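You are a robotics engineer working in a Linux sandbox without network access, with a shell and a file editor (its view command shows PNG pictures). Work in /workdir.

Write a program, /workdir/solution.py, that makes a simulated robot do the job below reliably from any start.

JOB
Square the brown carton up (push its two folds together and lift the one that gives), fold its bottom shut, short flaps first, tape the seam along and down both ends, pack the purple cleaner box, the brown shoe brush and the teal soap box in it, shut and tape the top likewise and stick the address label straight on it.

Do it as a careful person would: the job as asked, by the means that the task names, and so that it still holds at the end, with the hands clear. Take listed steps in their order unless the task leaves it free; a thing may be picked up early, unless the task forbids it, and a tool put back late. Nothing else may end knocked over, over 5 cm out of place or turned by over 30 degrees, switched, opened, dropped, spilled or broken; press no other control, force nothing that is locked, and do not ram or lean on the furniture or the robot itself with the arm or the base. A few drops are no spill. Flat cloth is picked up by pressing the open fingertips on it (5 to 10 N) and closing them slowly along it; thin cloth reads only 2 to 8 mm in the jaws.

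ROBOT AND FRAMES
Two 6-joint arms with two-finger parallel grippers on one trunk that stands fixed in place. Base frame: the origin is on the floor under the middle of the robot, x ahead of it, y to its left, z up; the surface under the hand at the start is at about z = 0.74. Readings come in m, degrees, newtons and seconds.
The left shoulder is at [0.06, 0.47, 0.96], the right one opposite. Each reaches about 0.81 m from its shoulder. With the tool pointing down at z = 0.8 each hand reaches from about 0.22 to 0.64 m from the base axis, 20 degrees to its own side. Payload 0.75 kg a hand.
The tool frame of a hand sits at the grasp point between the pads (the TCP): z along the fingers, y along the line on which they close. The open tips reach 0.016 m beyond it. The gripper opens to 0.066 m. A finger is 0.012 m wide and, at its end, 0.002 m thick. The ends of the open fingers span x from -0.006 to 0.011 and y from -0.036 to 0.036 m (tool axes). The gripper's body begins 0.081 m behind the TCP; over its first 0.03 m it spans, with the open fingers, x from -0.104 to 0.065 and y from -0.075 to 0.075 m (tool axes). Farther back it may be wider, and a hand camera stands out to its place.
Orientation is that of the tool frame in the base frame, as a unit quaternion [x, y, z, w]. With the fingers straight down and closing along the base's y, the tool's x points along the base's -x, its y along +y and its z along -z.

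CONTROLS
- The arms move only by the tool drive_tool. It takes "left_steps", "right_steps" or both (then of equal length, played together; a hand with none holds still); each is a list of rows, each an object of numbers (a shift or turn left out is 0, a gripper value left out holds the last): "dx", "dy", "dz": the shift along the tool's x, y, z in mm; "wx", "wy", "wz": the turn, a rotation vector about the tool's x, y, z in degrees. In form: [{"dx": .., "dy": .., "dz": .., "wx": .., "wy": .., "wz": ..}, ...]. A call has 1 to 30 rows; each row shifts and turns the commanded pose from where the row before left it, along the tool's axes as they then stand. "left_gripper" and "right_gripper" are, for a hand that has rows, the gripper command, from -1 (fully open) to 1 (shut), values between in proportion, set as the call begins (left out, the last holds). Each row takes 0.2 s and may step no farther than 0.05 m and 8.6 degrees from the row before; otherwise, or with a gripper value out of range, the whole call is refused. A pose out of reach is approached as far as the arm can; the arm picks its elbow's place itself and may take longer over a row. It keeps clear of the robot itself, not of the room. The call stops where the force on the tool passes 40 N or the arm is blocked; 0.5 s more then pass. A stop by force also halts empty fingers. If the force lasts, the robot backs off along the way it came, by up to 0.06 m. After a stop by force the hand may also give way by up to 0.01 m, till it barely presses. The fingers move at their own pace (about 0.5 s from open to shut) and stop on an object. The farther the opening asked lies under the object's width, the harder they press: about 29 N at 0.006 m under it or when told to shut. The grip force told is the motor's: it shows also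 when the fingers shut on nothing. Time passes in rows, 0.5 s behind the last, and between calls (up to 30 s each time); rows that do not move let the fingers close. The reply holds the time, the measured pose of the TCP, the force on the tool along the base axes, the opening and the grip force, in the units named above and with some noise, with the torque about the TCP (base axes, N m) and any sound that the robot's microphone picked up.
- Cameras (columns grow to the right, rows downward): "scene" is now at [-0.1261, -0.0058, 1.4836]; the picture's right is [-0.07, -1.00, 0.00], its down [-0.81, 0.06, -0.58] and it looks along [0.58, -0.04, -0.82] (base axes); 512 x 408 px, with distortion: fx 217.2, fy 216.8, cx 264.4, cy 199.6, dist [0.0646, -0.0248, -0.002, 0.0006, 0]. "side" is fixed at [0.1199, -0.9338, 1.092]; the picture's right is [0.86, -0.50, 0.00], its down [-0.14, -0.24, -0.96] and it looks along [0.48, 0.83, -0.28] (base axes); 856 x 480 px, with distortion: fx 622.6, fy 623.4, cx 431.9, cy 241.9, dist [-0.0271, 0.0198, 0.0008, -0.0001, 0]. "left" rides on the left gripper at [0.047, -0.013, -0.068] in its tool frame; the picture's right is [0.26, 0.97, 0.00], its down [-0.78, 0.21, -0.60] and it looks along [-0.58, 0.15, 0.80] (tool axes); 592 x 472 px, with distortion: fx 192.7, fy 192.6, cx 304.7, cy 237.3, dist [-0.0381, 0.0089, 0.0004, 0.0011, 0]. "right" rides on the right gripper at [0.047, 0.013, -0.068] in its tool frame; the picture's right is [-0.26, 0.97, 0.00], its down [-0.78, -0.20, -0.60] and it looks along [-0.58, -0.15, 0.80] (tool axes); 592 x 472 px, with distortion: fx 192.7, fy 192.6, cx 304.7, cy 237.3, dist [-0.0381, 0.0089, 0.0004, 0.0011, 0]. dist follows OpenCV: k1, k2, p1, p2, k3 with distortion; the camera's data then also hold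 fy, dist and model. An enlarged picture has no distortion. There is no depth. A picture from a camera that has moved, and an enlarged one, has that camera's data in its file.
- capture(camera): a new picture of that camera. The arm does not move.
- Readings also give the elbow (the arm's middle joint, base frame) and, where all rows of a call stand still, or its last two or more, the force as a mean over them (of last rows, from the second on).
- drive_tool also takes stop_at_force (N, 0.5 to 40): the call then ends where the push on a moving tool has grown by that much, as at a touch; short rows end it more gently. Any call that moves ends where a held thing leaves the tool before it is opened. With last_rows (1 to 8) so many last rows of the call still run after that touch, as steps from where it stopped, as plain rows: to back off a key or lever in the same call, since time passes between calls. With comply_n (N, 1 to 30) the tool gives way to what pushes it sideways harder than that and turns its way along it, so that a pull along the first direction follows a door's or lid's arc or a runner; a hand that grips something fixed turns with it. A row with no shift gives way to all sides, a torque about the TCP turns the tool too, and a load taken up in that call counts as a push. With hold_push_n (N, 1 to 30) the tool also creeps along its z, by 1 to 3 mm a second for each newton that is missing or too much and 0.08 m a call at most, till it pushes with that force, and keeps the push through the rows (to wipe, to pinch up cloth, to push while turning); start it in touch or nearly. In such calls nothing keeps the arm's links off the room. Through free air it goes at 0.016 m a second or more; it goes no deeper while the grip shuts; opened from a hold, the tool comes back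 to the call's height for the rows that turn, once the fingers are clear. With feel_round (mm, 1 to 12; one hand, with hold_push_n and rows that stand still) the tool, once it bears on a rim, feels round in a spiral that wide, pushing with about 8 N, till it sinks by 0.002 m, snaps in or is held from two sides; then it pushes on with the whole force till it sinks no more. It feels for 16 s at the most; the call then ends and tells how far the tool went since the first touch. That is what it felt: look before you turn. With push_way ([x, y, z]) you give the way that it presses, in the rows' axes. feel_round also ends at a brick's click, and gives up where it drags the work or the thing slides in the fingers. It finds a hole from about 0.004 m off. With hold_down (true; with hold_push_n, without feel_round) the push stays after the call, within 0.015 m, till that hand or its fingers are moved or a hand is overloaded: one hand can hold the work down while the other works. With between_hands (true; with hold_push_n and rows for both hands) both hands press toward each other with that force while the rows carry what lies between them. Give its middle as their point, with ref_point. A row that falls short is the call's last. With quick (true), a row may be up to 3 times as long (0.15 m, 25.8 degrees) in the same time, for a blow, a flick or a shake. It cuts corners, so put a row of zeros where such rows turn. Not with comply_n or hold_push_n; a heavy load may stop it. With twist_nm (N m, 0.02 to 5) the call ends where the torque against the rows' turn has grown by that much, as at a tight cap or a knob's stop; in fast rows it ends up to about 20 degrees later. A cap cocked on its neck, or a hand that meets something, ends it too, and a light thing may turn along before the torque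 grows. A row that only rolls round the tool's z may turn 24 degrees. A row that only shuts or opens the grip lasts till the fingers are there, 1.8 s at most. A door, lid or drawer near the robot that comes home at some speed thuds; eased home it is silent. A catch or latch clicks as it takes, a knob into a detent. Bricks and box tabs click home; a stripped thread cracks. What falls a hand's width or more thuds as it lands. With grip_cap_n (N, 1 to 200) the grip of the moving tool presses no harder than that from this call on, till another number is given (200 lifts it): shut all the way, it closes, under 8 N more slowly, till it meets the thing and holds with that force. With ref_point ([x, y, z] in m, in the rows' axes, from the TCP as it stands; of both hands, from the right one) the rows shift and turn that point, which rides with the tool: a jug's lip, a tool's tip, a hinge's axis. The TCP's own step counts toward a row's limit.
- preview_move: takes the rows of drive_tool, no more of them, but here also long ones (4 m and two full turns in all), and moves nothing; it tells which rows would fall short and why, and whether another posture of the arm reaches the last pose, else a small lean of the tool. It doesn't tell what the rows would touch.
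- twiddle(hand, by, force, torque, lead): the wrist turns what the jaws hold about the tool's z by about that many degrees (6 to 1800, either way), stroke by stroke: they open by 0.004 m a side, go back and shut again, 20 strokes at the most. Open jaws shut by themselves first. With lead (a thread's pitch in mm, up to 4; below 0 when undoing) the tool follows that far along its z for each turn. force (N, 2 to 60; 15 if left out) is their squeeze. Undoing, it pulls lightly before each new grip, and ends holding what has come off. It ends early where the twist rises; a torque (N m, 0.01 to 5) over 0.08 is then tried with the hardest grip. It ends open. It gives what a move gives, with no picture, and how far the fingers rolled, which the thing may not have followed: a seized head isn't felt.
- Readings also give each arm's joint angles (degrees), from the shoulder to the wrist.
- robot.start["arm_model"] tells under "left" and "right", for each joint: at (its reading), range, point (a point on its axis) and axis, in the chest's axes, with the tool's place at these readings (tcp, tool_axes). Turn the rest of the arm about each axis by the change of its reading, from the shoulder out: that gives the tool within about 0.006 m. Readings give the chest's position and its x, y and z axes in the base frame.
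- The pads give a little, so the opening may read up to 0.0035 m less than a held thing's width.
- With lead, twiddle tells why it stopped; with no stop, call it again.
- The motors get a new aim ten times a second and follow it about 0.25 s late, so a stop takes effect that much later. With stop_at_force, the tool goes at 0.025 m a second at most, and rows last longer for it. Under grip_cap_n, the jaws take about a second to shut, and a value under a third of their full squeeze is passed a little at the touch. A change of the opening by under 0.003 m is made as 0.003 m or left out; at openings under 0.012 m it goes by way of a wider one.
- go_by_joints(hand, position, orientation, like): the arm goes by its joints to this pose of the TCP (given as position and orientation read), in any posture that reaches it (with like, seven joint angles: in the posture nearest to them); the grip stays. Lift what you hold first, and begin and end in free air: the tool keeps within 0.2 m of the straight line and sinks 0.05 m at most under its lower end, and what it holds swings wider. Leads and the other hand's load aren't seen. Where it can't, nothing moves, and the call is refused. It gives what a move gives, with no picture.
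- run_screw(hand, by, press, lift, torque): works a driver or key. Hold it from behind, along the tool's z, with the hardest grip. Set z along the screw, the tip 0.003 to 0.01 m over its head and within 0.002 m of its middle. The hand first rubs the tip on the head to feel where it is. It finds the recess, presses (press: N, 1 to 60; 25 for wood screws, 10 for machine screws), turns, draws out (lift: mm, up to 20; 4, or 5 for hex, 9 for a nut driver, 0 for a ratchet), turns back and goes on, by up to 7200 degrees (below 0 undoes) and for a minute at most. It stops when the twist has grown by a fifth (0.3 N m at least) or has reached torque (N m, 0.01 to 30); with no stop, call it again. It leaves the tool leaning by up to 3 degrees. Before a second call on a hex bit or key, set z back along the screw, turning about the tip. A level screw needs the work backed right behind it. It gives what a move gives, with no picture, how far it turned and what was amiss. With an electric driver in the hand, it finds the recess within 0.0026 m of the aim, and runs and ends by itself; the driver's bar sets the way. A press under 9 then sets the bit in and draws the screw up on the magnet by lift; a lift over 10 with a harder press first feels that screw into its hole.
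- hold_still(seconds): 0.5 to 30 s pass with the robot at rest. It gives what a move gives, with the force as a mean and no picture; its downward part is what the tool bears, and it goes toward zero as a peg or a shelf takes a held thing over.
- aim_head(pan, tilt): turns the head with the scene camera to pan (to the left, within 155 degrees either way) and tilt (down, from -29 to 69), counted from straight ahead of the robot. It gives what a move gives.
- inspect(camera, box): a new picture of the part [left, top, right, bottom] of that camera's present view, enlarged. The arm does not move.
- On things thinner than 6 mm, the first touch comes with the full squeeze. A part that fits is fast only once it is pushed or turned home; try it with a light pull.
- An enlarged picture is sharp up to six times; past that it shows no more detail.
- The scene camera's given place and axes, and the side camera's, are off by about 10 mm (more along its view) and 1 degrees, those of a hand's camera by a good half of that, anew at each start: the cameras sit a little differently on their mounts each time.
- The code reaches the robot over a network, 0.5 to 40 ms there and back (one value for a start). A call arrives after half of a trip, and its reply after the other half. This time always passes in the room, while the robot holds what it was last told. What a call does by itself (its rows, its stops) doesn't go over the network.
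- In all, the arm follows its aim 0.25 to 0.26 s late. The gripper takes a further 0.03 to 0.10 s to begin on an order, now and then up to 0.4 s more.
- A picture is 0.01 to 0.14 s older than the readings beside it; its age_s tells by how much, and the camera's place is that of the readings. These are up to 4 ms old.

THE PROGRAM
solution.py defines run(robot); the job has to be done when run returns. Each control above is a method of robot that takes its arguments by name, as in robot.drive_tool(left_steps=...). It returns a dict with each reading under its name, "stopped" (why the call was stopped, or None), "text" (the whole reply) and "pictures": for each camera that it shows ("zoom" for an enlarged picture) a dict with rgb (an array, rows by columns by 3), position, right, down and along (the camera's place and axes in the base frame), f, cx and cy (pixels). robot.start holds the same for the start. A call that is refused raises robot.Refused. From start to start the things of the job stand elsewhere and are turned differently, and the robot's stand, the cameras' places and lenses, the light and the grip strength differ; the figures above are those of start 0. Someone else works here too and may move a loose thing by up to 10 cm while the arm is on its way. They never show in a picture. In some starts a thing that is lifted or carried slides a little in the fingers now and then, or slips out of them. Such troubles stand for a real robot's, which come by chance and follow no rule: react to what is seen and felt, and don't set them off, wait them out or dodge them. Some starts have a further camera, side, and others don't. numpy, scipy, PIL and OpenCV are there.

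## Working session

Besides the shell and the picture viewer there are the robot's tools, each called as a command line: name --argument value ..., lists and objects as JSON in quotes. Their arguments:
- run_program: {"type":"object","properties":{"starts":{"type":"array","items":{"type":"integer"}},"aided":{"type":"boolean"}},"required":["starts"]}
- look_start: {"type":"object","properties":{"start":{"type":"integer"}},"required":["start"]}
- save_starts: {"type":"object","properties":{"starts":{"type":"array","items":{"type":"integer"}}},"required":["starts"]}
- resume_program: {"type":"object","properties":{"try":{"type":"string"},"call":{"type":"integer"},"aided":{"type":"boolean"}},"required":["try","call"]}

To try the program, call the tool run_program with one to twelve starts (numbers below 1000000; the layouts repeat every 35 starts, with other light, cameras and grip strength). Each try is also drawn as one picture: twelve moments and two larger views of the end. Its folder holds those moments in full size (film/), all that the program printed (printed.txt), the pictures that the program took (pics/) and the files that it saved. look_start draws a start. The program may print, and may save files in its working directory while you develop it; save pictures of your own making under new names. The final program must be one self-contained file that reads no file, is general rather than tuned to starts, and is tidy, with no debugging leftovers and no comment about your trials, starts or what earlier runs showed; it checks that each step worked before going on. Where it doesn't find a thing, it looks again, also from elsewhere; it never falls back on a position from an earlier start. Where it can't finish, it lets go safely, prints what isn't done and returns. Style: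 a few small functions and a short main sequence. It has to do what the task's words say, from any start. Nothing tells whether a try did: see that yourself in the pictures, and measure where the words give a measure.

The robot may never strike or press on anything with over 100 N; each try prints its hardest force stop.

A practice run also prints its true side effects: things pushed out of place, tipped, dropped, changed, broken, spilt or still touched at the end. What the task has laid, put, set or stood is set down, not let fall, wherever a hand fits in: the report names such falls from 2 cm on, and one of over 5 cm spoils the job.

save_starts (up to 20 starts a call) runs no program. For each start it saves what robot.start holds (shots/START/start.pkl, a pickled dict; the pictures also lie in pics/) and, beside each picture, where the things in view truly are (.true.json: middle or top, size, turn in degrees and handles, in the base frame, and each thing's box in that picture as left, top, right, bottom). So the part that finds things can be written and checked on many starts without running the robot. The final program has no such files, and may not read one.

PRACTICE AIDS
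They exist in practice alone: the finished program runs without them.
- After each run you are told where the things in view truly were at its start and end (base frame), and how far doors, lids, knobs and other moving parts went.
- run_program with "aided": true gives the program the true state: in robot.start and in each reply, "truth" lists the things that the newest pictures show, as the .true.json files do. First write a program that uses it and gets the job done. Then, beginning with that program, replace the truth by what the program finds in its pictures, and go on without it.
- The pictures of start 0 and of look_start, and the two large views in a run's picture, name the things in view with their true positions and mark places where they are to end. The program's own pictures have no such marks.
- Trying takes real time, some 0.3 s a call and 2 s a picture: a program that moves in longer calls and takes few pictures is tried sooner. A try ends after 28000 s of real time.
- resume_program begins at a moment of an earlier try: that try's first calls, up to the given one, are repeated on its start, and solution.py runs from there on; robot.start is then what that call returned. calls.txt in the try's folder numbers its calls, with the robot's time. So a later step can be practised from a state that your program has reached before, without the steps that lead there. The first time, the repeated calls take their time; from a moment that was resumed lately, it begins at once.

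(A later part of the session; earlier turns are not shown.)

```bash
cd /workdir; cp -r src src_bak_103; cat src/k_tape.py
```

```text
# ------------------------------------------------------------------ taping

SEAM = [(along, 0) for along in np.linspace(-.096, .096, 17)]
NEAR_END, FAR_END = ([(along, -.012), (along, -.031), (along, -.051)] for along in (-.114, .114))
BESIDE = (-.055, -.045, -.038, .038, .045, .055)
AT_END = .126                               # from the carton's middle to the roller's, when that touches an end
STROKES = np.array([(-.031, -.031), (-.044, -.054), (-.016, -.008)])    # on an end: from which height to which
ON_TOP = [(lean, 0) for lean in range(46)]
LYING = sorted(itertools.product(range(56, 86), range(-15, 1)), key=lambda way: -5 * way[0] - way[1])


def on_handle(gun, angle=0, reach=ROLLER[0] - GUN_GRIP[0]):
    """The right hand on the gun's handle, with the handle raised by this angle about the nose."""
    grip = GUN_GRIP + vec(ROLLER[0] - GUN_GRIP[0] - reach * cos(angle), 0, GUN_HEIGHT + reach * sin(angle))
    return {RIGHT: rolled_within(RIGHT, (gun.place(grip), rot_z(gun.yaw) @ rot_x(180)), -167, 167)}


def rolling(box, held, along, height, across, lean, tilt):
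    """The right hand's pose with the roller at this place over the top; the handle leans back and tilts right."""
    u, w = heading(box.yaw)
    nose = tilted(u, lean)
    R = turn(u * tilt) @ np.column_stack([nose, np.cross(-w, nose), -w]) @ held[1].T
    return box.at(along, across, box.top + height) - R @ held[0], R


def on_far_end(height, depth, aside=0.0):
    """Where to aim the roller to press at this height: the deeper, the more it sinks and drifts to the right."""
    press = max(depth, 0)
    return AT_END - depth, height + .29 * press, aside + .1 * press, [(-4 - 160 * press, tilt) for tilt in range(26)]


def on_near_end(height, depth, aside=0.0):
    """Likewise; here the roller drifts to the left, the more the lower it is."""
    return depth - AT_END, height, aside + .002 + .17 * min(height, 0), LYING


def see_gun(job):
    if not job.rig.holds():
        raise Failed("the tape gun has slipped out")
    return held_gun(job.eyes.from_hand(RIGHT), job.rig.pose(RIGHT))


def take_gun(job):
    """Raises the handle with a light grip, so that the gun swivels in the jaws till its nose is well ahead of them."""
    rig = job.rig
    gun = job.gun = job.approach(job.gun, lambda g: raised(on_handle(g), .15), jaws={RIGHT: .055})
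    rig.swing(raised(on_handle(gun), .12))
    rig.move(raised(on_handle(gun), .04), settle=True)
    rig.move(on_handle(gun), step=.015, settle=True)
    rig.take([RIGHT], .012, .03)
    rig.take([RIGHT], .012, .03, force=13)
    job.gun, job.put_back = None, lambda: lay_gun_down(job)
    rig.move(*(on_handle(gun, angle) for angle in (15, 30, 42)), step=.025)
    rig.take([RIGHT], .012, .03)
    rig.move(raised(on_handle(gun, 40), .1), step=.025)


def lay_gun_down(job):
    """Sets the gun's nose where it lay, and lowers the handle about it."""
    rig, place, roller = job.rig, job.gun_place, see_gun(job)[0]
    rig.draw_in(RIGHT, max(0, job.carton.top + .13 - place_of(RIGHT, rig.joints(RIGHT), roller)[2]))
    rig.swing(raised(on_handle(place, 40), .07), roller)
    ahead, _, below = see_gun(job)[0]
    angle, reach = math.degrees(math.atan2(below, ahead)), math.hypot(ahead, below)
    rig.move(raised(on_handle(place, angle, reach), .03), settle=True)
    with suppress(Stopped):
        rig.move(*(raised(on_handle(place, angle * part, reach), .003) for part in (1, .5, 0)), step=.01)
    job.put_back, job.gun = None, place
    rig.grip({RIGHT: .055})
    rig.move(raised(on_handle(place, 0, reach), .16), step=.03)


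class Strip:
    """Leads the roller over a shut carton, from its far end toward the robot.

    A place of the roller is (along, height, across, ways); ways are leans and tilts of the handle, the best first.
    """

    def __init__(self, job):
        self.job, self.rig, self.held = job, job.rig, see_gun(job)

    def pose(self, along, height, across=0.0, ways=ON_TOP):
        height += self.job.roller_error if ways is ON_TOP else min(self.job.roller_error, 0)
        for way in ways:
            pose = rolling(self.job.carton, self.held, along, height, across, *way)
            if np.linalg.norm(to_wrist(RIGHT, pose)) < .548 and off_body(pose) > .008:
                break
        return {RIGHT: leaning(RIGHT, pose, .58)}

    def insist(self, move, *poses, **how):
        """Friction may stop a move, and the robot may keep the hand a little off its own body."""
        for _ in range(3):
            with suppress(Stopped):
                return move(*poses, **how)
            hold_down(self.job)             # a stop also ends the left hand's push
        if np.linalg.norm(self.rig.pose(RIGHT)[0] - poses[-1][RIGHT][0]) > .025:
            raise Failed("the tape gun is held up")

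    def roll(self, *places, step=.007, settle=False):
        self.insist(self.rig.move, *(self.pose(*place) for place in places), step=step, settle=settle)

    def line_up(self):
        pose = self.rig.pose(RIGHT)
        self.held = lined_up(self.job.eyes.look(pose[0] + pose[1] @ self.held[0] * .3, .22), pose, self.held)

    def look(self):
        """Finds out how the gun has shifted in the jaws."""
        self.held = see_gun(self.job)
        self.line_up()

    def hover(self, *place):
        self.insist(self.rig.swing, self.pose(*place), point=self.held[0])
        self.look()
        self.roll(place, step=.03, settle=True)

    def tack(self):
        """Shuts the right flap with the roller, and fixes both with a short piece; feels the top's height by it."""
        self.hover(.06, .13, -.02)
        self.hover(.06, .075, -.013)
        self.roll((.06, .04, -.013), (.06, .015), (.06, -.012, .002), (-.035, -.012, .003), step=.008)
        roller = place_of(RIGHT, self.rig.joints(RIGHT), see_gun(self.job)[0])
        self.job.roller_error = np.clip(roller[2] - self.job.carton.top - .01, -.02, .008)
        self.roll((-.03, .15), step=.025)

    def stroke(self, place, start, end, aside, depths):
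        """Presses the roller on an end, harder and harder till the tape is heard to take; returns how deep."""
        self.roll(place(start, -.016, aside), step=.012)
        self.look()
        self.roll(place(start, -.016, aside), step=.03, settle=True)
        self.rig.heard.clear()
        for depth in depths:
            self.roll(place(start, depth, aside))
            if "rip" in self.rig.heard:
                break
        self.roll(place(end, depth, aside))
        self.roll(place(end, 0, aside), place(end, -.016, aside), step=.012)
        return depth if "rip" in self.rig.heard else None

    def down_end(self, place, strokes, depths):
        """Tapes an end in short strokes; those after the first need to be little harder than it."""
        enough = depths[-1]
        for start, end in strokes:
            depth = self.stroke(place, start, end, 0, [depth for depth in depths if depth <= enough])
            for aside, lower in ((-.005, .007), (.005, .003)):
                if depth is None:
                    self.job.find_carton()
                    depth = self.stroke(place, start - lower, (start + end) / 2 - lower, aside, depths)
            enough = depths[-1] if depth is None else max(depth + .011, depths[2])

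    def far_end(self):
        self.hover(.15, .06)
        self.roll(on_far_end(-.02, -.021), step=.035)
        self.down_end(on_far_end, STROKES + self.job.bare["far end"], (0, .028, .038, .047, .055))
        self.roll(on_far_end(.02, -.02), (.14, .04), step=.02)
        self.job.find_carton()

    def seam(self):
        """The arm gives way sideways as it presses; that is measured and made up for as the roller goes."""
        again = self.job.passes % 4
        give, w, first = .006, heading(self.job.carton.yaw)[1], .093 + .005 * (again % 2)
        self.hover(first, .035)
        for along in np.linspace(first, -.097, 5):
            self.roll((along, -.011 - .002 * again, np.interp(along, (.05, .09), (.006, .002)) - give), step=.008)
            self.line_up()
            (p, R), (goal, aimed) = self.rig.pose(RIGHT), self.rig.goal(RIGHT)
            give = np.clip((p - goal + (R - aimed) @ self.held[0]) @ w, 0, .012)
        self.roll((-.097, .03), step=.012)

    def shove(self, yaw):
        """Pushes the carton on a bit with the roller, and back to this yaw; the left hand goes along above its flap."""
        box, by = self.job.carton, min(lacking_room(self.job.carton) + .011, .04)
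        pushed, aside = box.moved(heading(box.yaw)[0] * by), np.clip((box.yaw - yaw) * .002, -.012, .012)
        self.roll(on_near_end(-.016, -.016, aside), step=.012)
        self.look()
        self.roll(on_near_end(-.016, -.016, aside), step=.03, settle=True)
        with suppress(Stopped):
            self.rig.move(folding(box, 75, [LEFT], .034), step=.01)
            self.rig.move(self.pose(*on_near_end(-.016, by, aside)) | folding(pushed, 75, [LEFT], .034), step=.007)
        self.job.carton = pushed
        self.roll(on_near_end(-.016, -.022), on_near_end(.02, -.022), step=.012)
        if abs(self.job.find_carton().yaw - yaw) > 14:
            raise Failed("the carton has turned aside")

    def near_end(self):
        self.hover(-.11, .04, 0, LYING)
        self.roll(on_near_end(.02, -.016), step=.012)
        before = self.job.carton
        for _ in range(5):
            if lacking_room(self.job.carton) > .008:
                self.shove(before.yaw)
        if self.job.carton is not before:
            hold_down(self.job)
        strokes = STROKES if lacking_room(self.job.carton) < .012 else STROKES[::2]
        self.down_end(on_near_end, strokes + self.job.bare["near end"], (.009, .013, .017, .021))

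    def tear_off(self):
        """Draws the tape over the blade, and takes the gun out of the head camera's way."""
        self.rig.move(raised({RIGHT: self.rig.pose(RIGHT)}, .14), step=.025)
        self.held = see_gun(self.job)
        self.rig.swing(self.pose(0, .15, -.16), self.held[0])


def taped(view, box, places):
    """For each place on the seam's line, as (along, height): whether it is redder than the card beside it."""
    redness = np.where(np.isin(view.kind, (CARD, TAPE, WOOD)), view.hue[..., 0], np.nan)

    def shown(along, height, acrosses, otherwise):
        points = np.array([box.at(along, across, box.top + height) for across in acrosses])
        return np.nanmedian(np.append(view.sample(redness, points), otherwise))

    return np.array([shown(*place, (.001, .005, .009, .013), 0) > shown(*place, BESIDE, HUES[CARD][0]) + .05
                     for place in places])


def head_sees(job, places):
    return taped(job.eyes.look(job.carton.at(z=job.carton.top), .2), job.carton, places)


def behind(box):
    """The right hand beyond the far end, with its camera looking back between the open fingers."""
    u = heading(box.yaw)[0]
    pose = leaning(RIGHT, (box.at(.175, -.005, box.top + .005), frame(tilted(u, 12), u)))
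    return {RIGHT: rolled_within(RIGHT, pose, -167, 167)}


def far_end_taped(job):
    rig, box = job.rig, job.find_carton()
    rig.swing(raised(behind(box), .1), jaws={RIGHT: OPEN})
    rig.move(behind(box), settle=True)
    view = job.eyes.from_hand(RIGHT)
    rig.move(raised(behind(box), .12))
    return taped(view, fitted(view, box), FAR_END)


def tack_down(job, strip):
    for _ in range(4):
        if head_sees(job, SEAM[:13]).sum() > 3:
            return job.find_carton(replace(job.carton, right=90))
        strip.tack()
    raise Failed("the tape does not take")


def lay_tape(job):
    """Goes over what is bare."""
    strip = Strip(job)
    tack_down(job, strip)
    for name, lay in zip(STRIP, (strip.far_end, strip.seam, strip.near_end)):
        if name in job.bare:
            lay()
            del job.bare[name]
    strip.tear_off()
    job.passes += 1


def find_bare(job):
    """What is still to be taped, and how much higher to aim there; after two passes, 4 cm down an end will do."""
    far, needed = far_end_taped(job), 3 if job.passes < 2 else 2
    job.rig.swing({RIGHT: READY[RIGHT]})
    seen = far[:needed], head_sees(job, SEAM), head_sees(job, NEAR_END)[:needed]
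    return {name: .007 * (int(places[-1]) - int(places[0])) for name, places in zip(STRIP, seen) if not places.all()}


def put_right(job):
    """Sets a carton whose flaps are tacked shut where the gun gets at what is still bare."""
    if min(job.carton.left, job.carton.right) < 80:
        return
    box, spot = job.find_carton(), work_spot(job, job.carton.legs)
    if set(job.bare) == {"near end"}:
        spot = spot.moved(heading(spot.yaw)[0] * lacking_room(spot))
    if not box.is_at(spot, .035, 10):
        spot = box.toward(spot, 1)
        unsqueeze(job, spot, *squeeze(job, spot))
        job.rig.swing(READY)


def seal(job, shut):
    """Shuts the long flaps, and tapes the seam and both ends while the left hand holds the carton."""
    rig = job.rig
    if job.bare:
        if job.gun is None:                 # it has slipped out
            rig.swing(REST)
            find_gun(job)
        put_right(job)
        shut(job)
        take_gun(job)
        job.find_carton()
        lay_tape(job)
        lay_gun_down(job)
        lifted = raised({LEFT: rig.pose(LEFT)}, .02)
        rig.move(lifted, raised(backed(lifted, .07), .02), step=.02)
    job.bare = find_bare(job)
    if job.bare:
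        raise Failed("tape is missing on the " + " and the ".join(sorted(job.bare)))
    job.bare, job.passes = dict.fromkeys(STRIP, 0), 0
```

```bash
cd /workdir; cat src/j_fold.py; cat src/m_main.py
```

```text
# ------------------------------------------------------------------ folding, turning and opening the flaps

SHORT, LONG = {LEFT: "near", RIGHT: "far"}, {LEFT: "left", RIGHT: "right"}


def cradle(box, flap, angle, radius, off, tilt):
    """The upper of two open fingers on a flap; the lower one is outside the wall."""
    point, inward = box.on_flap(flap, angle, radius, off)
    x = np.cross(UP, inward)
    R = frame(tilted(inward, tilt), -x * np.sign(x[0]))
    return by_tip(point - (inward * cos(tilt) + UP * sin(tilt)) * OPEN / 2, R)


def outward(box, waypoint, by, flaps=LONG):
    """A waypoint with each hand shifted away from its flap's side of the carton."""
    return {hand: shifted(pose, -box.on_flap(flaps[hand], 0, 0, 0)[1] * by) for hand, pose in waypoint.items()}


def creasing(box, angle):
    radius, off, tilt = (np.interp(angle, (0, 60, 90, 120, 152), values) for values in (
        (.052, .045, .042, .045, .054), (.005, .005, .001, -.003, -.014), (40, 37, 35, 31, 27)))
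    return both(lambda hand: cradle(box, SHORT[hand], angle, radius, off, tilt))


def crease_bottom(job):
    """Folds both short flaps far into the carton at once, so that they stay shut and it does not tip."""
    rig = job.rig
    rig.move(outward(job.carton, rig.poses(), .05, SHORT), jaws=dict.fromkeys(SIDE, OPEN))
    box = job.approach(job.carton, lambda b: raised(outward(b, creasing(b, -15), .025, SHORT), .06))
    rig.move(creasing(box, -15), settle=True)
    rig.move(*(creasing(box, angle) for angle in np.linspace(0, 152, 9)), step=.015)
    jammed = max(map(rig.lag, SIDE)) > .03
    rig.wait(9)
    out = creasing(box, 90)
    rig.move(creasing(box, 130), creasing(box, 100), raised(out, .03), raised(outward(box, out, .04, SHORT), .14),
             step=.03)
    job.find_carton(replace(box, near=95, far=95))
    if jammed:
        raise Failed("the short flaps did not fold in")


def on_long_flaps(box):
    """Both hands pinching the upright long flaps from above."""
    u = heading(box.yaw)[0]
    return {LEFT: by_tip(box.at(-.05, .077, box.middle + .096), frame(tilted(u, 32), -u)),
            RIGHT: by_tip(box.at(.05, -.077, box.middle + .096), frame(-UP, u))}


def turn_to_work(job):
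    """Carries the carton to the work spot and turns its seam to where the gun can follow it."""
    rig, spot = job.rig, work_spot(job, legs=True)
    if job.find_carton().is_at(spot, .015, 7):
        return
    box = job.approach(job.carton, lambda b: raised(on_long_flaps(b), .06), jaws=dict.fromkeys(SIDE, .04), settle=True)
    rig.move(on_long_flaps(box), step=.02, settle=True)
    rig.take(SIDE, .001, .014)
    job.put_back = lambda: rig.move(raised(rig.poses(), -.015), step=.006)
    rig.move(*(raised(on_long_flaps(box.toward(spot, part)), .018) for part in np.linspace(0, 1, 8)), step=.025,
             settle=True)
    rig.move(raised(on_long_flaps(spot), .001), step=.006)
    job.put_back = None
    rig.grip(dict.fromkeys(SIDE, .04))
    rig.move(raised(on_long_flaps(spot), .06), step=.025)
    if not job.find_carton(box.toward(spot, 1)).is_at(spot, .025, 10):
        raise Failed("the carton is not at the work spot")


def folding(box, angle, hands=SIDE, radius=None):
    """The hands on the long flaps; at 90 and beyond they hold them shut."""
    radius = radius or np.interp(angle, (20, 60, 90), (.058, .05, .044))
    off = np.interp(angle, (90, 100), (.005, -.012))
    return {hand: cradle(box, LONG[hand], min(angle, 90), radius, off, np.interp(angle, (0, 70), (45, 38)))
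            for hand in hands}


def hold_down(job):
    """The left hand keeps its flap shut, and the carton from sliding. The joints' friction may stop it on the way."""
    box = job.carton
    for _ in range(3):
        with suppress(Stopped):
            return job.rig.move(pushing(folding(box, 91, [LEFT], .034), -UP * (17 if box.legs else 13)), step=.006)
    raise Failed("the left hand is held up")


def hold_shut(job, box):
    """Presses both long flaps shut; then the left hand makes room for the gun, and the right one leaves."""
    rig, job.carton = job.rig, box
    rig.move(folding(box, 75), folding(box, 90), step=.01)
    with suppress(Stopped):
        rig.move(folding(box, 100), step=.01)
    if max(np.linalg.norm(rig.pose(hand)[0] - folding(box, 100)[hand][0]) for hand in SIDE) > .026:
        raise Failed("the long flaps do not shut")
    rig.wait(5)
    hold_down(job)
    rig.move(folding(box, 70, [RIGHT]), folding(box, 30, [RIGHT], .09), backed(folding(box, 30, [RIGHT], .09), .06))
    job.find_carton(replace(box, near=90, far=90, left=90, right=50))


def shut_long_flaps(job):
    """Folds the long flaps over short ones that stay down by themselves."""
    rig = job.rig
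    rig.move(outward(job.carton, rig.poses(), .05), jaws=dict.fromkeys(SIDE, OPEN))
    box = job.approach(job.carton, lambda b: folding(b, -30, radius=.15))
    rig.move(folding(box, -18), settle=True)
    rig.move(*(folding(box, angle) for angle in (5, 20, 40, 60)), step=.013)
    hold_shut(job, box)


def spit(box, height, angle, half):
    """Both open hands end-on against the long walls, with the carton turned over by this angle."""
    w = heading(box.yaw)[1]
    middle = box.at(z=TABLE + height) - turn(-w * angle) @ UP * .016

    def pose(hand):
        x = turn(-w * (angle + 15 * SIDE[hand])) @ UP
        lean = 11 * x[2]
        return by_tip(middle + SIDE[hand] * w * half, frame(-SIDE[hand] * w * cos(lean) - x * sin(lean), x))

    return both(pose)


def squeezing(box, height, angle):
    w, touching = heading(box.yaw)[1], spit(box, height, angle, .079)
    return both(lambda hand: pushing(touching, -SIDE[hand] * w * 15)[hand])


def squeeze(job, spot):
    """Takes the carton between the hands and shifts it to this spot; returns the height and the angle of the hold."""
    rig = job.rig
    height, angle = (job.carton.middle - TABLE, 0) if job.carton.legs else (.056, 180)

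    def in_reach(box):                      # the fingers turn it the rest of the way
        return replace(box, yaw=min(box.yaw, -3))

    box = in_reach(job.approach(job.carton, lambda b: spit(in_reach(b), height + .11, angle, .115),
                                jaws=dict.fromkeys(SIDE, OPEN)))
    rig.move(spit(box, height, angle, .1), settle=True)
    rig.move(squeezing(box, height, angle), step=.006)
    rig.move(*(squeezing(box.toward(spot, part), height + .012, angle) for part in (.2, .6, 1)), step=.012)
    return height, angle


def unsqueeze(job, spot, height, angle):
    job.carton = spot
    with suppress(Stopped):
        job.rig.move(squeezing(spot, height + .016, angle), step=.015)
        job.rig.move(squeezing(spot, height, angle), step=.004)
    job.rig.move(*(spit(spot, height + up, angle, half) for up, half in ((0, .092), (.074, .098), (.144, .12))),
                 step=.025)
    job.find_carton()


def turn_over(job):
    """Squeezes the carton between the hands and rolls it onto its taped bottom."""
    if not job.carton.legs:
        return
    box, spot = work_spot(job, legs=True), work_spot(job, legs=False)
    squeeze(job, box)                       # it may have crept up to the label
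    angles = np.linspace(0, 180, 13)
    heights = np.interp(angles, (0, 25, 110, 145, 180), (.145, .195, .195, .16, .09))
    job.rig.move(*(squeezing(box.toward(spot, min(1, angle / 70)), height, angle)
                   for angle, height in zip(angles, heights)), step=.02)
    unsqueeze(job, spot, .056, 180)


def spreading(box, angle):
    def pose(hand):
        point, inward = box.on_flap(LONG[hand], angle, .05, np.interp(angle, (-50, 0), (-.006, -.036)))
        return by_tip(point - SIDE[hand] * heading(box.yaw)[0] * .02, frame(tilted(inward, 20), inward))

    return both(pose)


def open_top(job):
    """Bends both long top flaps outward, to let the hand in."""
    rig = job.rig
    box = job.approach(job.carton, lambda b: raised(spreading(b, 0), .07), jaws=dict.fromkeys(SIDE, 0))
    rig.move(spreading(box, 0), settle=True)
    rig.move(*(spreading(box, angle) for angle in np.linspace(0, -95, 8)), step=.018)
    rig.wait(3)
    rig.move(spreading(box, -60), raised(spreading(box, -50), .12))
    rig.swing({RIGHT: (vec(.3, box.y - .3, 1.0), DOWN)})
    box = job.find_carton(replace(box, left=-45, right=-45))
    if max(box.left, box.right) > -25:
        raise Failed("the long flaps did not stay open")


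def on_short_flaps(box, angle):
    """The shut fingers on the short top flaps, each hand leaning to its own side."""
    w, off = heading(box.yaw)[1], np.interp(angle, (60, 115), (.005, -.002))

    def pose(hand, tilt, off):
        point, inward = box.on_flap(SHORT[hand], angle, .052, off)
        x = SIDE[hand] * w
        return leaning(hand, by_tip(point, frame(tilted(inward, tilt) * cos(20) - x * sin(20), x)))

    return {LEFT: pose(LEFT, np.interp(angle, (0, 90), (35, 28)), off),
            RIGHT: pose(RIGHT, 0, off + np.interp(angle, (0, 60), (.008, 0)))}


def crease_top(job):
    rig = job.rig
    box = job.approach(job.carton, lambda b: raised(outward(b, on_short_flaps(b, -15), .02, SHORT), .06),
                       jaws=dict.fromkeys(SIDE, 0))
    rig.move(on_short_flaps(box, -15), settle=True)
    rig.move(*(on_short_flaps(box, angle) for angle in np.linspace(0, 115, 7)), step=.015)
    rig.wait(6)
    rig.move(on_short_flaps(box, 90), raised(on_short_flaps(box, 80), .06), step=.03)
    box = job.find_carton(replace(box, near=68, far=68))
    if min(box.near, box.far) < 35:
        raise Failed("the short flaps did not fold in")


def wedge(box):
    """The open right hand holding both short top flaps down: one with its far tip, one with its near finger."""
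    u, w = heading(box.yaw)
    R = turn(u * 8) @ frame(tilted(u, 28), w)
    pose = by_tip(box.at(.055, -.025, box.middle + .044) - R[:, 1] * np.sign(R[:, 1] @ u) * OPEN / 2, R)
    return {RIGHT: rolled_within(RIGHT, pose, -163, 0)}


def shut_top(job):
    """Folds the left long flap over the short ones while they are held down, then the right one."""
    rig, box = job.rig, job.find_carton()
    if box.left > 0:
        return shut_long_flaps(job)
    rig.move(outward(box, outward(box, raised(rig.poses(), .02), .04), .02, SHORT))
    rig.swing(folding(box, -55, [LEFT], .17), jaws={LEFT: OPEN})
    box = job.approach(box, lambda b: raised(wedge(b), .07), jaws={RIGHT: OPEN})
    rig.move(folding(box, -72, [LEFT], .11) | raised(wedge(box), .04), settle=True)
    rig.move(raised(wedge(box), -.006), step=.008)
    rig.move(*(folding(box, angle, [LEFT]) for angle in (-60, -40, -20, 0, 20, 40, 55)), step=.016)
    rig.move(*(outward(box, backed(wedge(box), back), out) for back, out in ((.06, .01), (.13, .05))), step=.025)
    rig.swing(folding(box, -45, [RIGHT], .17))
    rig.move(folding(box, -72, [RIGHT], .11))
    rig.move(*(folding(box, angle, [RIGHT]) for angle in (-60, -40, -20, 0, 20, 40, 55)), step=.02)
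    hold_shut(job, box)


# ------------------------------------------------------------------ the job

TRIES = 6


def tried(job, move):
    """Whether a move on the way out of trouble succeeded."""
    try:
        move()
    except (Failed, job.robot.Refused) as trouble:
        print(f"While letting go: {trouble}")
        return False
    return True


def let_go(job):
    """Sets down what the hands hold, and takes them out of the way."""
    rig = job.rig
    for _ in range(TRIES):
        if not job.put_back or not rig.holds() or tried(job, job.put_back):
            break
    job.put_back = None
    for move in (lambda: rig.grip({h: min(rig.width(h) + .03, OPEN) * (rig.width(h) > .002) for h in SIDE}),
                 lambda: rig.move(backed(rig.poses(), .04), step=.02),
                 lambda: rig.move(at_least(rig.poses(), 1.03)),
                 lambda: rig.jump(LEFT, READY[LEFT]), lambda: rig.jump(RIGHT, READY[RIGHT])):
        tried(job, move)


def attempt(job, step, *arguments):
    """Does a step, with a few more tries if it fails."""
    for _ in range(TRIES):
        try:
            return step(job, *arguments)
        except (Failed, job.robot.Refused) as trouble:
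            print(f"{step.__name__}: {trouble}")
            let_go(job)
    raise GaveUp


def seal_bottom(job):
    seal(job, shut_long_flaps)


def seal_top(job):
    seal(job, shut_top)


STEPS = [("look the table over", survey), ("clear the work place", clear_table),
         ("square the carton up", square_up), ("stand it on its top flaps", stand_up),
         ("fold the short bottom flaps", crease_bottom), ("turn it to the gun", turn_to_work),
         ("shut and tape the bottom", seal_bottom), ("turn it over", turn_over), ("open the top", open_top),
         *((f"pack the {name}", pack, name) for name in PACKING),
         ("fold the short top flaps", crease_top), ("shut and tape the top", seal_top),
         ("take the label", take_label), ("stick it on", lay_label), ("press it down", press_label)]


def run(robot):
    job = Job(robot)
    for number, (_, step, *arguments) in enumerate(STEPS):
        try:
            attempt(job, step, *arguments)
        except GaveUp:
            print("Not done: " + "; ".join(name for name, *_ in STEPS[number:]))
            return
    let_go(job)
```

```bash
cd /workdir/tools; cat build.py; cat tail.py | head -150
```

```text
"""build.py [dev] [k=v ...] -> solution.py"""
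import sys,glob
src=''.join(open(f).read() for f in sorted(glob.glob('/workdir/src/[a-y]_*.py')))
if 'dev' in sys.argv:
    src+='\n\nCONFIG=dict(%s)\n'%','.join(a for a in sys.argv[1:] if '=' in a)+open('/workdir/tools/tail.py').read()
open('/workdir/solution.py','w').write(src); compile(src,'solution.py','exec'); print(len(src.splitlines()),'lines')
# ---- development only: logging, truth, resuming
import sys,pickle,glob,time,traceback,os
np.set_printoptions(precision=3,suppress=True,linewidth=200)
LOG=open('log.txt','a'); DATA=open('data.pkl','ab')
def log(*a): print(*a,file=LOG,flush=True)
def caller(skip=('move','swing','follow','play','grip','take','touch','wait','jump','roll','approach','call','f','find','look','views','from_hand','dev_find','<lambda>','see_gun','find_carton','<genexpr>','<dictcomp>','dev_gun','hover','line_up','dev_line','dev_stroke','stroke','down_end','insist','draw_in','dev_near')):
    f=sys._getframe(1); out=[]
    while f and len(out)<1:
        if f.f_code.co_name not in skip and f.f_code.co_name!='caller': out.append(f'{f.f_code.co_name}:{f.f_lineno-f.f_code.co_firstlineno}')
        f=f.f_back
    return out[0]
def cpose(T):
    th=[t['now'] if 'left' in n or 'right' in n else 180-t['now'] for n,t in T.items() if n.endswith(' wall')]; th=th[0] if th else 90
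    e=vec(cos(th),0,sin(th)); n=vec(-sin(th),0,cos(th)); V=vec(0,1,0)
    mid={'front':-.075*e-vec(0,0,.002),'back':.075*e+vec(0,0,.002),'left':vec(-.11,0,0)+.002*n,'right':vec(.11,0,0)-.002*n}; P=[];Q=[]
    for k,m in mid.items():
        w=T.get('brown carton' if k=='front' else f'brown carton {k} wall')
        if w: P.append(m); Q.append(w['centre'])
        for f,s in(('top',1),('bottom',-1)):
            t=T.get(f'brown carton {k} {f} flap')
            if t: P.append(m+V*s*(.046 if k in('front','back') else .042)); Q.append(t['pivot'])
    if len(P)<3: return None
    P,Q=np.array(P),np.array(Q); R=Rotation.align_vectors(Q-Q.mean(0),P-P.mean(0))[0].as_matrix(); return Q.mean(0)-R@P.mean(0),R,th
def carton_text(T):
    c=cpose(T)
    if not c: return '-'
    c,M,th=c; yaw=wrap(math.degrees(math.atan2(M[1,0],M[0,0]))+45,180)-45
    return f"c{c} yaw{yaw:.1f} uz{M[2,0]:.2f} vz{M[2,1]:.2f} th{th:.0f} "+' '.join(f"{n[13]}{n.split()[3][0]}{t['now']:.0f}" for n,t in sorted(T.items()) if n.endswith(' flap') and abs(t['now'])>4)
NAMES={'cleaner box':'purple cleaner box','shoe brush':'brown shoe brush','soap box':'teal soap box','label':'address label'}
class Spy:
    def __init__(s,robot): s.r=robot; s.start=robot.start; s.Refused=robot.Refused; s.n=0; s.T={}; s.job=None; s.last=robot.start; s.pics=-1; s.hp=0; s.t0=time.time()
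    def call(s,name,**k):
        try: r=getattr(s.r,name)(**k)
        except s.Refused as e: log('   REFUSED',name,caller(),e); raise
        s.n+=1; s.last=r if 'time_s' in r else s.last; s.pics+=name=='inspect'; s.hp+=name=='capture'
        if name in('capture','inspect') and 'truth' in r: s.T={t['name']:t for t in r['truth']}
        return r
    def __getattr__(s,name):
        def f(**k):
            r=s.call(name,**k)
            if name in('drive_tool','go_by_joints','hold_still') and s.job:
                rig=s.job.rig; rig.reply=r; who=caller(); hands=[h for h in SIDE if k.get(h+'_steps') or k.get('hand')==h]
                n=len(k.get(hands[0]+'_steps',[])) if hands else 0
                for h in hands: a=rig.arms[h]; pickle.dump((s.n,who,h,name,n,a.joints-a.offset,a.way,a.bias,inverse(h,a.command,a.reading(r)),a.reading(r),r[h+'_contact_force'],r[h+'_ft_torque'],r['stopped']),DATA); DATA.flush()
                heard=re.findall(r'heard[^\n]*',r['text'])
                log(f"{s.n:4d} {r['time_s']:6.1f} {who:20s} {name[0]}{n:<2d}",*[f"{h[0].upper()}{np.round(1000*(rig.pose(h)[0]-rig.goal(h)[0])).astype(int)} w{1000*rig.width(h):.0f} F{np.linalg.norm(r[h+'_contact_force']):.0f}" for h in hands],*heard,*re.findall(r'out of reach[^\n]*',r['text']),re.sub(r'the force on the tool passed its limit| ?\(the readings.*|; the commanded.*','',r['stopped'] or ''))
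                if CONFIG.get('snap')=='all' and who.split(':')[0] not in('calibrate','survey') or who.split(':')[0] in CONFIG.get('snap','').split():
                    if n>1 and getattr(s.job,'carton',None):
                        s.job.eyes.look(s.job.carton.at(z=.83) if 'good' not in who else rig.pose(LEFT)[0],.27); t=true_roller(s.job) if who.split(':')[0] in('far_end','near_end','tack') else None; log(f'        pic{s.pics}',carton_text(s.T)) if not t else log(f'     roller pic{s.pics} TRUE{np.round(1000*t[0]).astype(int)} {t[1]:.0f} lean{t[2]:.0f}',*re.findall(r'[fb][bt]\d+',carton_text(s.T)))
                        if CONFIG.get('side') and 'side' in s.start['pictures']: s.call('capture',camera='side')
            return r
        return f
_find=Eyes.find
def dev_find(self,guess,reach=.3):
    spy=self.robot; t0=time.process_time()
    try: t=_find(self,guess,reach)
    except Failed: log(f'     FIND FAILED pic{spy.pics}',guess,'|',carton_text(spy.T)); raise
    finally: FINDS.append((spy.pics,guess,locals().get('t'),self.fix,self.whole.white)); pickle.dump([(p,*[None if x is None else (type(x).__name__,vars(x)) for x in(g,f)],a,b) for p,g,f,a,b in FINDS],open('finds.pkl','wb'))
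    T=spy.T; txt=f"({t.x:.3f} {t.y:.3f} {t.yaw:.0f})"+''.join(f' {k}{getattr(t,k):.0f}' for k in t.loose)
    if t.name=='carton':
        c=cpose(T)
        if c: txt+=f" err{np.round(1000*((t.centre() if isinstance(t,Sleeve) else t.at(z=t.middle))-c[0])).astype(int)} | "+carton_text(T)
    else:
        k=T.get(NAMES.get(t.name)) or next((v for n,v in T.items() if t.name=='tape gun' and 'gun' in n and 'centre' in v),None)
        if k: txt+=f" err{np.round(1000*(t.at()-k['centre'])[:2]).astype(int)} {wrap(t.yaw-k['yaw']-90*(t.name=='label'),180):.0f} z{k['centre'][2]:.3f} tilt{k['tilt']}"
    log(f'     find pic{spy.pics} {caller()} {t.name}',txt,f'{time.process_time()-t0:.1f}s'); return t
FINDS=[]; Eyes.find=dev_find
_see=see_gun
def dev_gun(job):
    roller,axes=_see(job); p,R=job.rig.pose(RIGHT); k=next((v for n,v in job.robot.T.items() if 'gun' in n and 'centre' in v),None)
    log(f'     gun cap{job.robot.hp} sag{math.degrees(math.asin(axes[2,0])):.0f} skew{math.degrees(math.asin(axes[1,0])):.0f} roller{roller}',np.round(1000*(p+R@(roller-axes@ROLLER)-k['centre'])).astype(int) if k else '')
    return roller,axes
see_gun=dev_gun
def true_roller(job):
    spy=job.robot; box=job.carton; T=spy.T; k=T.get('red tape gun'); c=cpose(T)
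    if not(k and c and 'handles' in k): return None
    yaw=wrap(math.degrees(math.atan2(c[1][1,0],c[1][0,0]))+45,180)-45; ut,wt=heading(yaw); a=unit(vec(*k['centre'])-k['handles'][0])
    n=unit(np.cross(-wt,a)); ang=math.atan2(.0175,.0936); a2=a*math.cos(ang)-n*math.sin(ang); b2=np.cross(-wt,a2)
    r=k['centre']+a2*ROLLER[0]+b2*ROLLER[1]-c[0]-UP*.048
    return vec(r@ut,r@wt,r[2]),math.degrees(math.asin(a2@wt)),math.degrees(math.asin(a2@ut))
_line=Strip.line_up; LINES=[]
def dev_line(self):
    job=self.job; before=self.held; _line(self); spy=job.robot; box=job.carton; u,w=heading(box.yaw); B=np.array([u,w,UP]); p,R=job.rig.pose(RIGHT); t=true_roller(job)
    f=lambda h:f"{np.round(1000*B@(p+R@h[0]-box.at(z=box.top))).astype(int)} {math.degrees(math.asin(R@h[1][:,0]@w)):.0f}"
    log(f'     line pic{spy.pics} {f(before)} > {f(self.held)}',t and f"TRUE{np.round(1000*t[0]).astype(int)} {t[1]:.0f} lean{t[2]:.0f}")
    LINES.append((spy.pics,job.eyes.fix,job.eyes.whole.white,(p,R),before,vars(box),t)); pickle.dump(LINES,open('lines.pkl','wb'))
Strip.line_up=dev_line
_stroke=Strip.stroke
def dev_stroke(self,place,start,end,aside,depths):
    job=self.job; rig=self.rig; old=self.roll; seen=[]; calls=[]
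    def roll(*p,**k):
        old(*p,**k)
        if len(p)!=1 or k: return
        calls.append(p[0]); rolled=any(s.startswith('d') for s in seen); done='rip' in rig.heard or len(calls)==len(depths)
        if rolled or done or (len(calls)==1 and CONFIG.get('press') and place is on_near_end):
            t=None
            if CONFIG.get('press') and place is on_near_end: job.eyes.look(job.carton.at(z=.83),.27); t=true_roller(job)
            seen.append(('> ' if rolled else f"d{1000*depths[len(calls)-1]:.0f} " if done else '1st ')+(f"TRUE{np.round(1000*t[0]).astype(int).tolist()} y{t[1]:.0f} l{t[2]:.0f} " if t else '')+'R'*rig.heard.count('rip'))
    self.roll=roll
    try: r=_stroke(self,place,start,end,aside,depths)
    finally: del self.roll
    log(f"D {place.__name__[3:-4]} h{1000*start:.0f} sag{math.degrees(math.asin(self.held[1][2,0])):.0f} a{1000*aside:.0f} e{1000*job.roller_error:.0f} w{1000*rig.width(RIGHT):.0f}",*seen); return r
Strip.stroke=dev_stroke
_taped=taped; TAPED=[]
def taped(view,box,places):
    b=_taped(view,box,places); spy=SPY[0]; hand=view.size[0]>550
    log(f'     bare pic{spy.pics if not hand else "cap%d"%spy.hp}',{id(SEAM):'seam',id(NEAR_END):'near',id(FAR_END):'far'}.get(id(places),'tack'),''.join('.#'[int(k)] for k in b))
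    TAPED.append((hand,spy.pics,view.origin,view.axes,view.white,vars(box),places,b)); pickle.dump(TAPED,open('taped.pkl','wb')); return b
SPY=[]
def log_gun(job):
    spy=job.robot; job.eyes.look(vec(.45,-.2,TABLE),.6); k=spy.T.get('red tape gun')
    if not k and 'side' in spy.start['pictures']: spy.call('capture',camera='side'); k=spy.T.get('red tape gun')
    log(f'     GUN pic{spy.pics}',k and {a:b for a,b in k.items() if a in('centre','yaw','tilt','handles','size')},carton_text(spy.T))
_letgo=let_go
def let_go(job):
    slipped=job.put_back and not job.rig.holds(); _letgo(job)
    if slipped: log_gun(job)
_inside=shows_inside
def shows_inside(job,good):
    box=job.carton; _fh=job.eyes.from_hand; view=_fh(LEFT); job.eyes.from_hand=lambda h:view; r=_inside(job,good); del job.eyes.from_hand
    m=view.outline(Thing(box.x,box.y,box.yaw,(.22,.15,.04)).solids())
    log(f'     inside cap{job.robot.hp} {good.name} {r}',*[f"{g.name[:2]}{(cv2.morphologyEx(np.isin(view.kind,g.colours).astype(np.uint8),cv2.MORPH_OPEN,disc(2))*m).sum()/max(1,view.outline(in_carton(box,g).solids()).sum()):.2f}" for g in(CLEANER,BRUSH,SOAP)]); return r
def pack_state(o):
    if isinstance(o,Thing): return ('T',type(o).__name__,dict(vars(o)))
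    if isinstance(o,dict): return {k:pack_state(v) for k,v in o.items()}
    return o
def unpack_state(o):
    if isinstance(o,tuple) and len(o)==3 and isinstance(o[0],str) and o[0]=='T': return globals()[o[1]](**o[2])
    if isinstance(o,dict): return {k:unpack_state(v) for k,v in o.items()}
    return o
_print=print
def print(*a,**k):
    _print(*([str(a[0])[:90]] if 'file' not in k else a),**k)
    if 'file' not in k: log('!!',str(a[0])[:90])
_near=Strip.near_end; JOLT=[]
def dev_near(self):
    if CONFIG.get('jolt') and not self.job.carton.legs and not JOLT and int(SPY[0].start['right_position'][0]*1e4)%4==0:
        JOLT.append(1); raise Failed('JOLT')
    _near(self)
Strip.near_end=dev_near
TRIES=CONFIG.get('tries',2); _attempt=attempt; STATES=[]
def checkpoint(job,number,name):
        spy=job.robot; spy.job=job; log(f"== {number} {name} after call {spy.n} t={spy.last['time_s']} real {time.time()-spy.t0:.0f}")
        STATES.append(dict(number=number,n=spy.n,pics=spy.pics,t=spy.last['time_s'],pos=spy.last['left_position']+spy.last['right_position'],job=pack_state({k:v for k,v in vars(job).items() if k not in('robot','rig','eyes','put_back')}),
                           arms={h:dict(vars(x)) for h,x in job.rig.arms.items()},eyes=(job.eyes.fix,job.eyes.mount,dict(vars(job.eyes.whole)) if not STATES else None,job.eyes.clutter)))
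        pickle.dump(STATES,open('states.pkl','wb'))
def attempt(job,step,*a):
    spy=job.robot; number=next((i for i,s in enumerate(STEPS) if s[1:]==(step,*a)),None)
    if number is not None:
        checkpoint(job,number,step.__name__)
```

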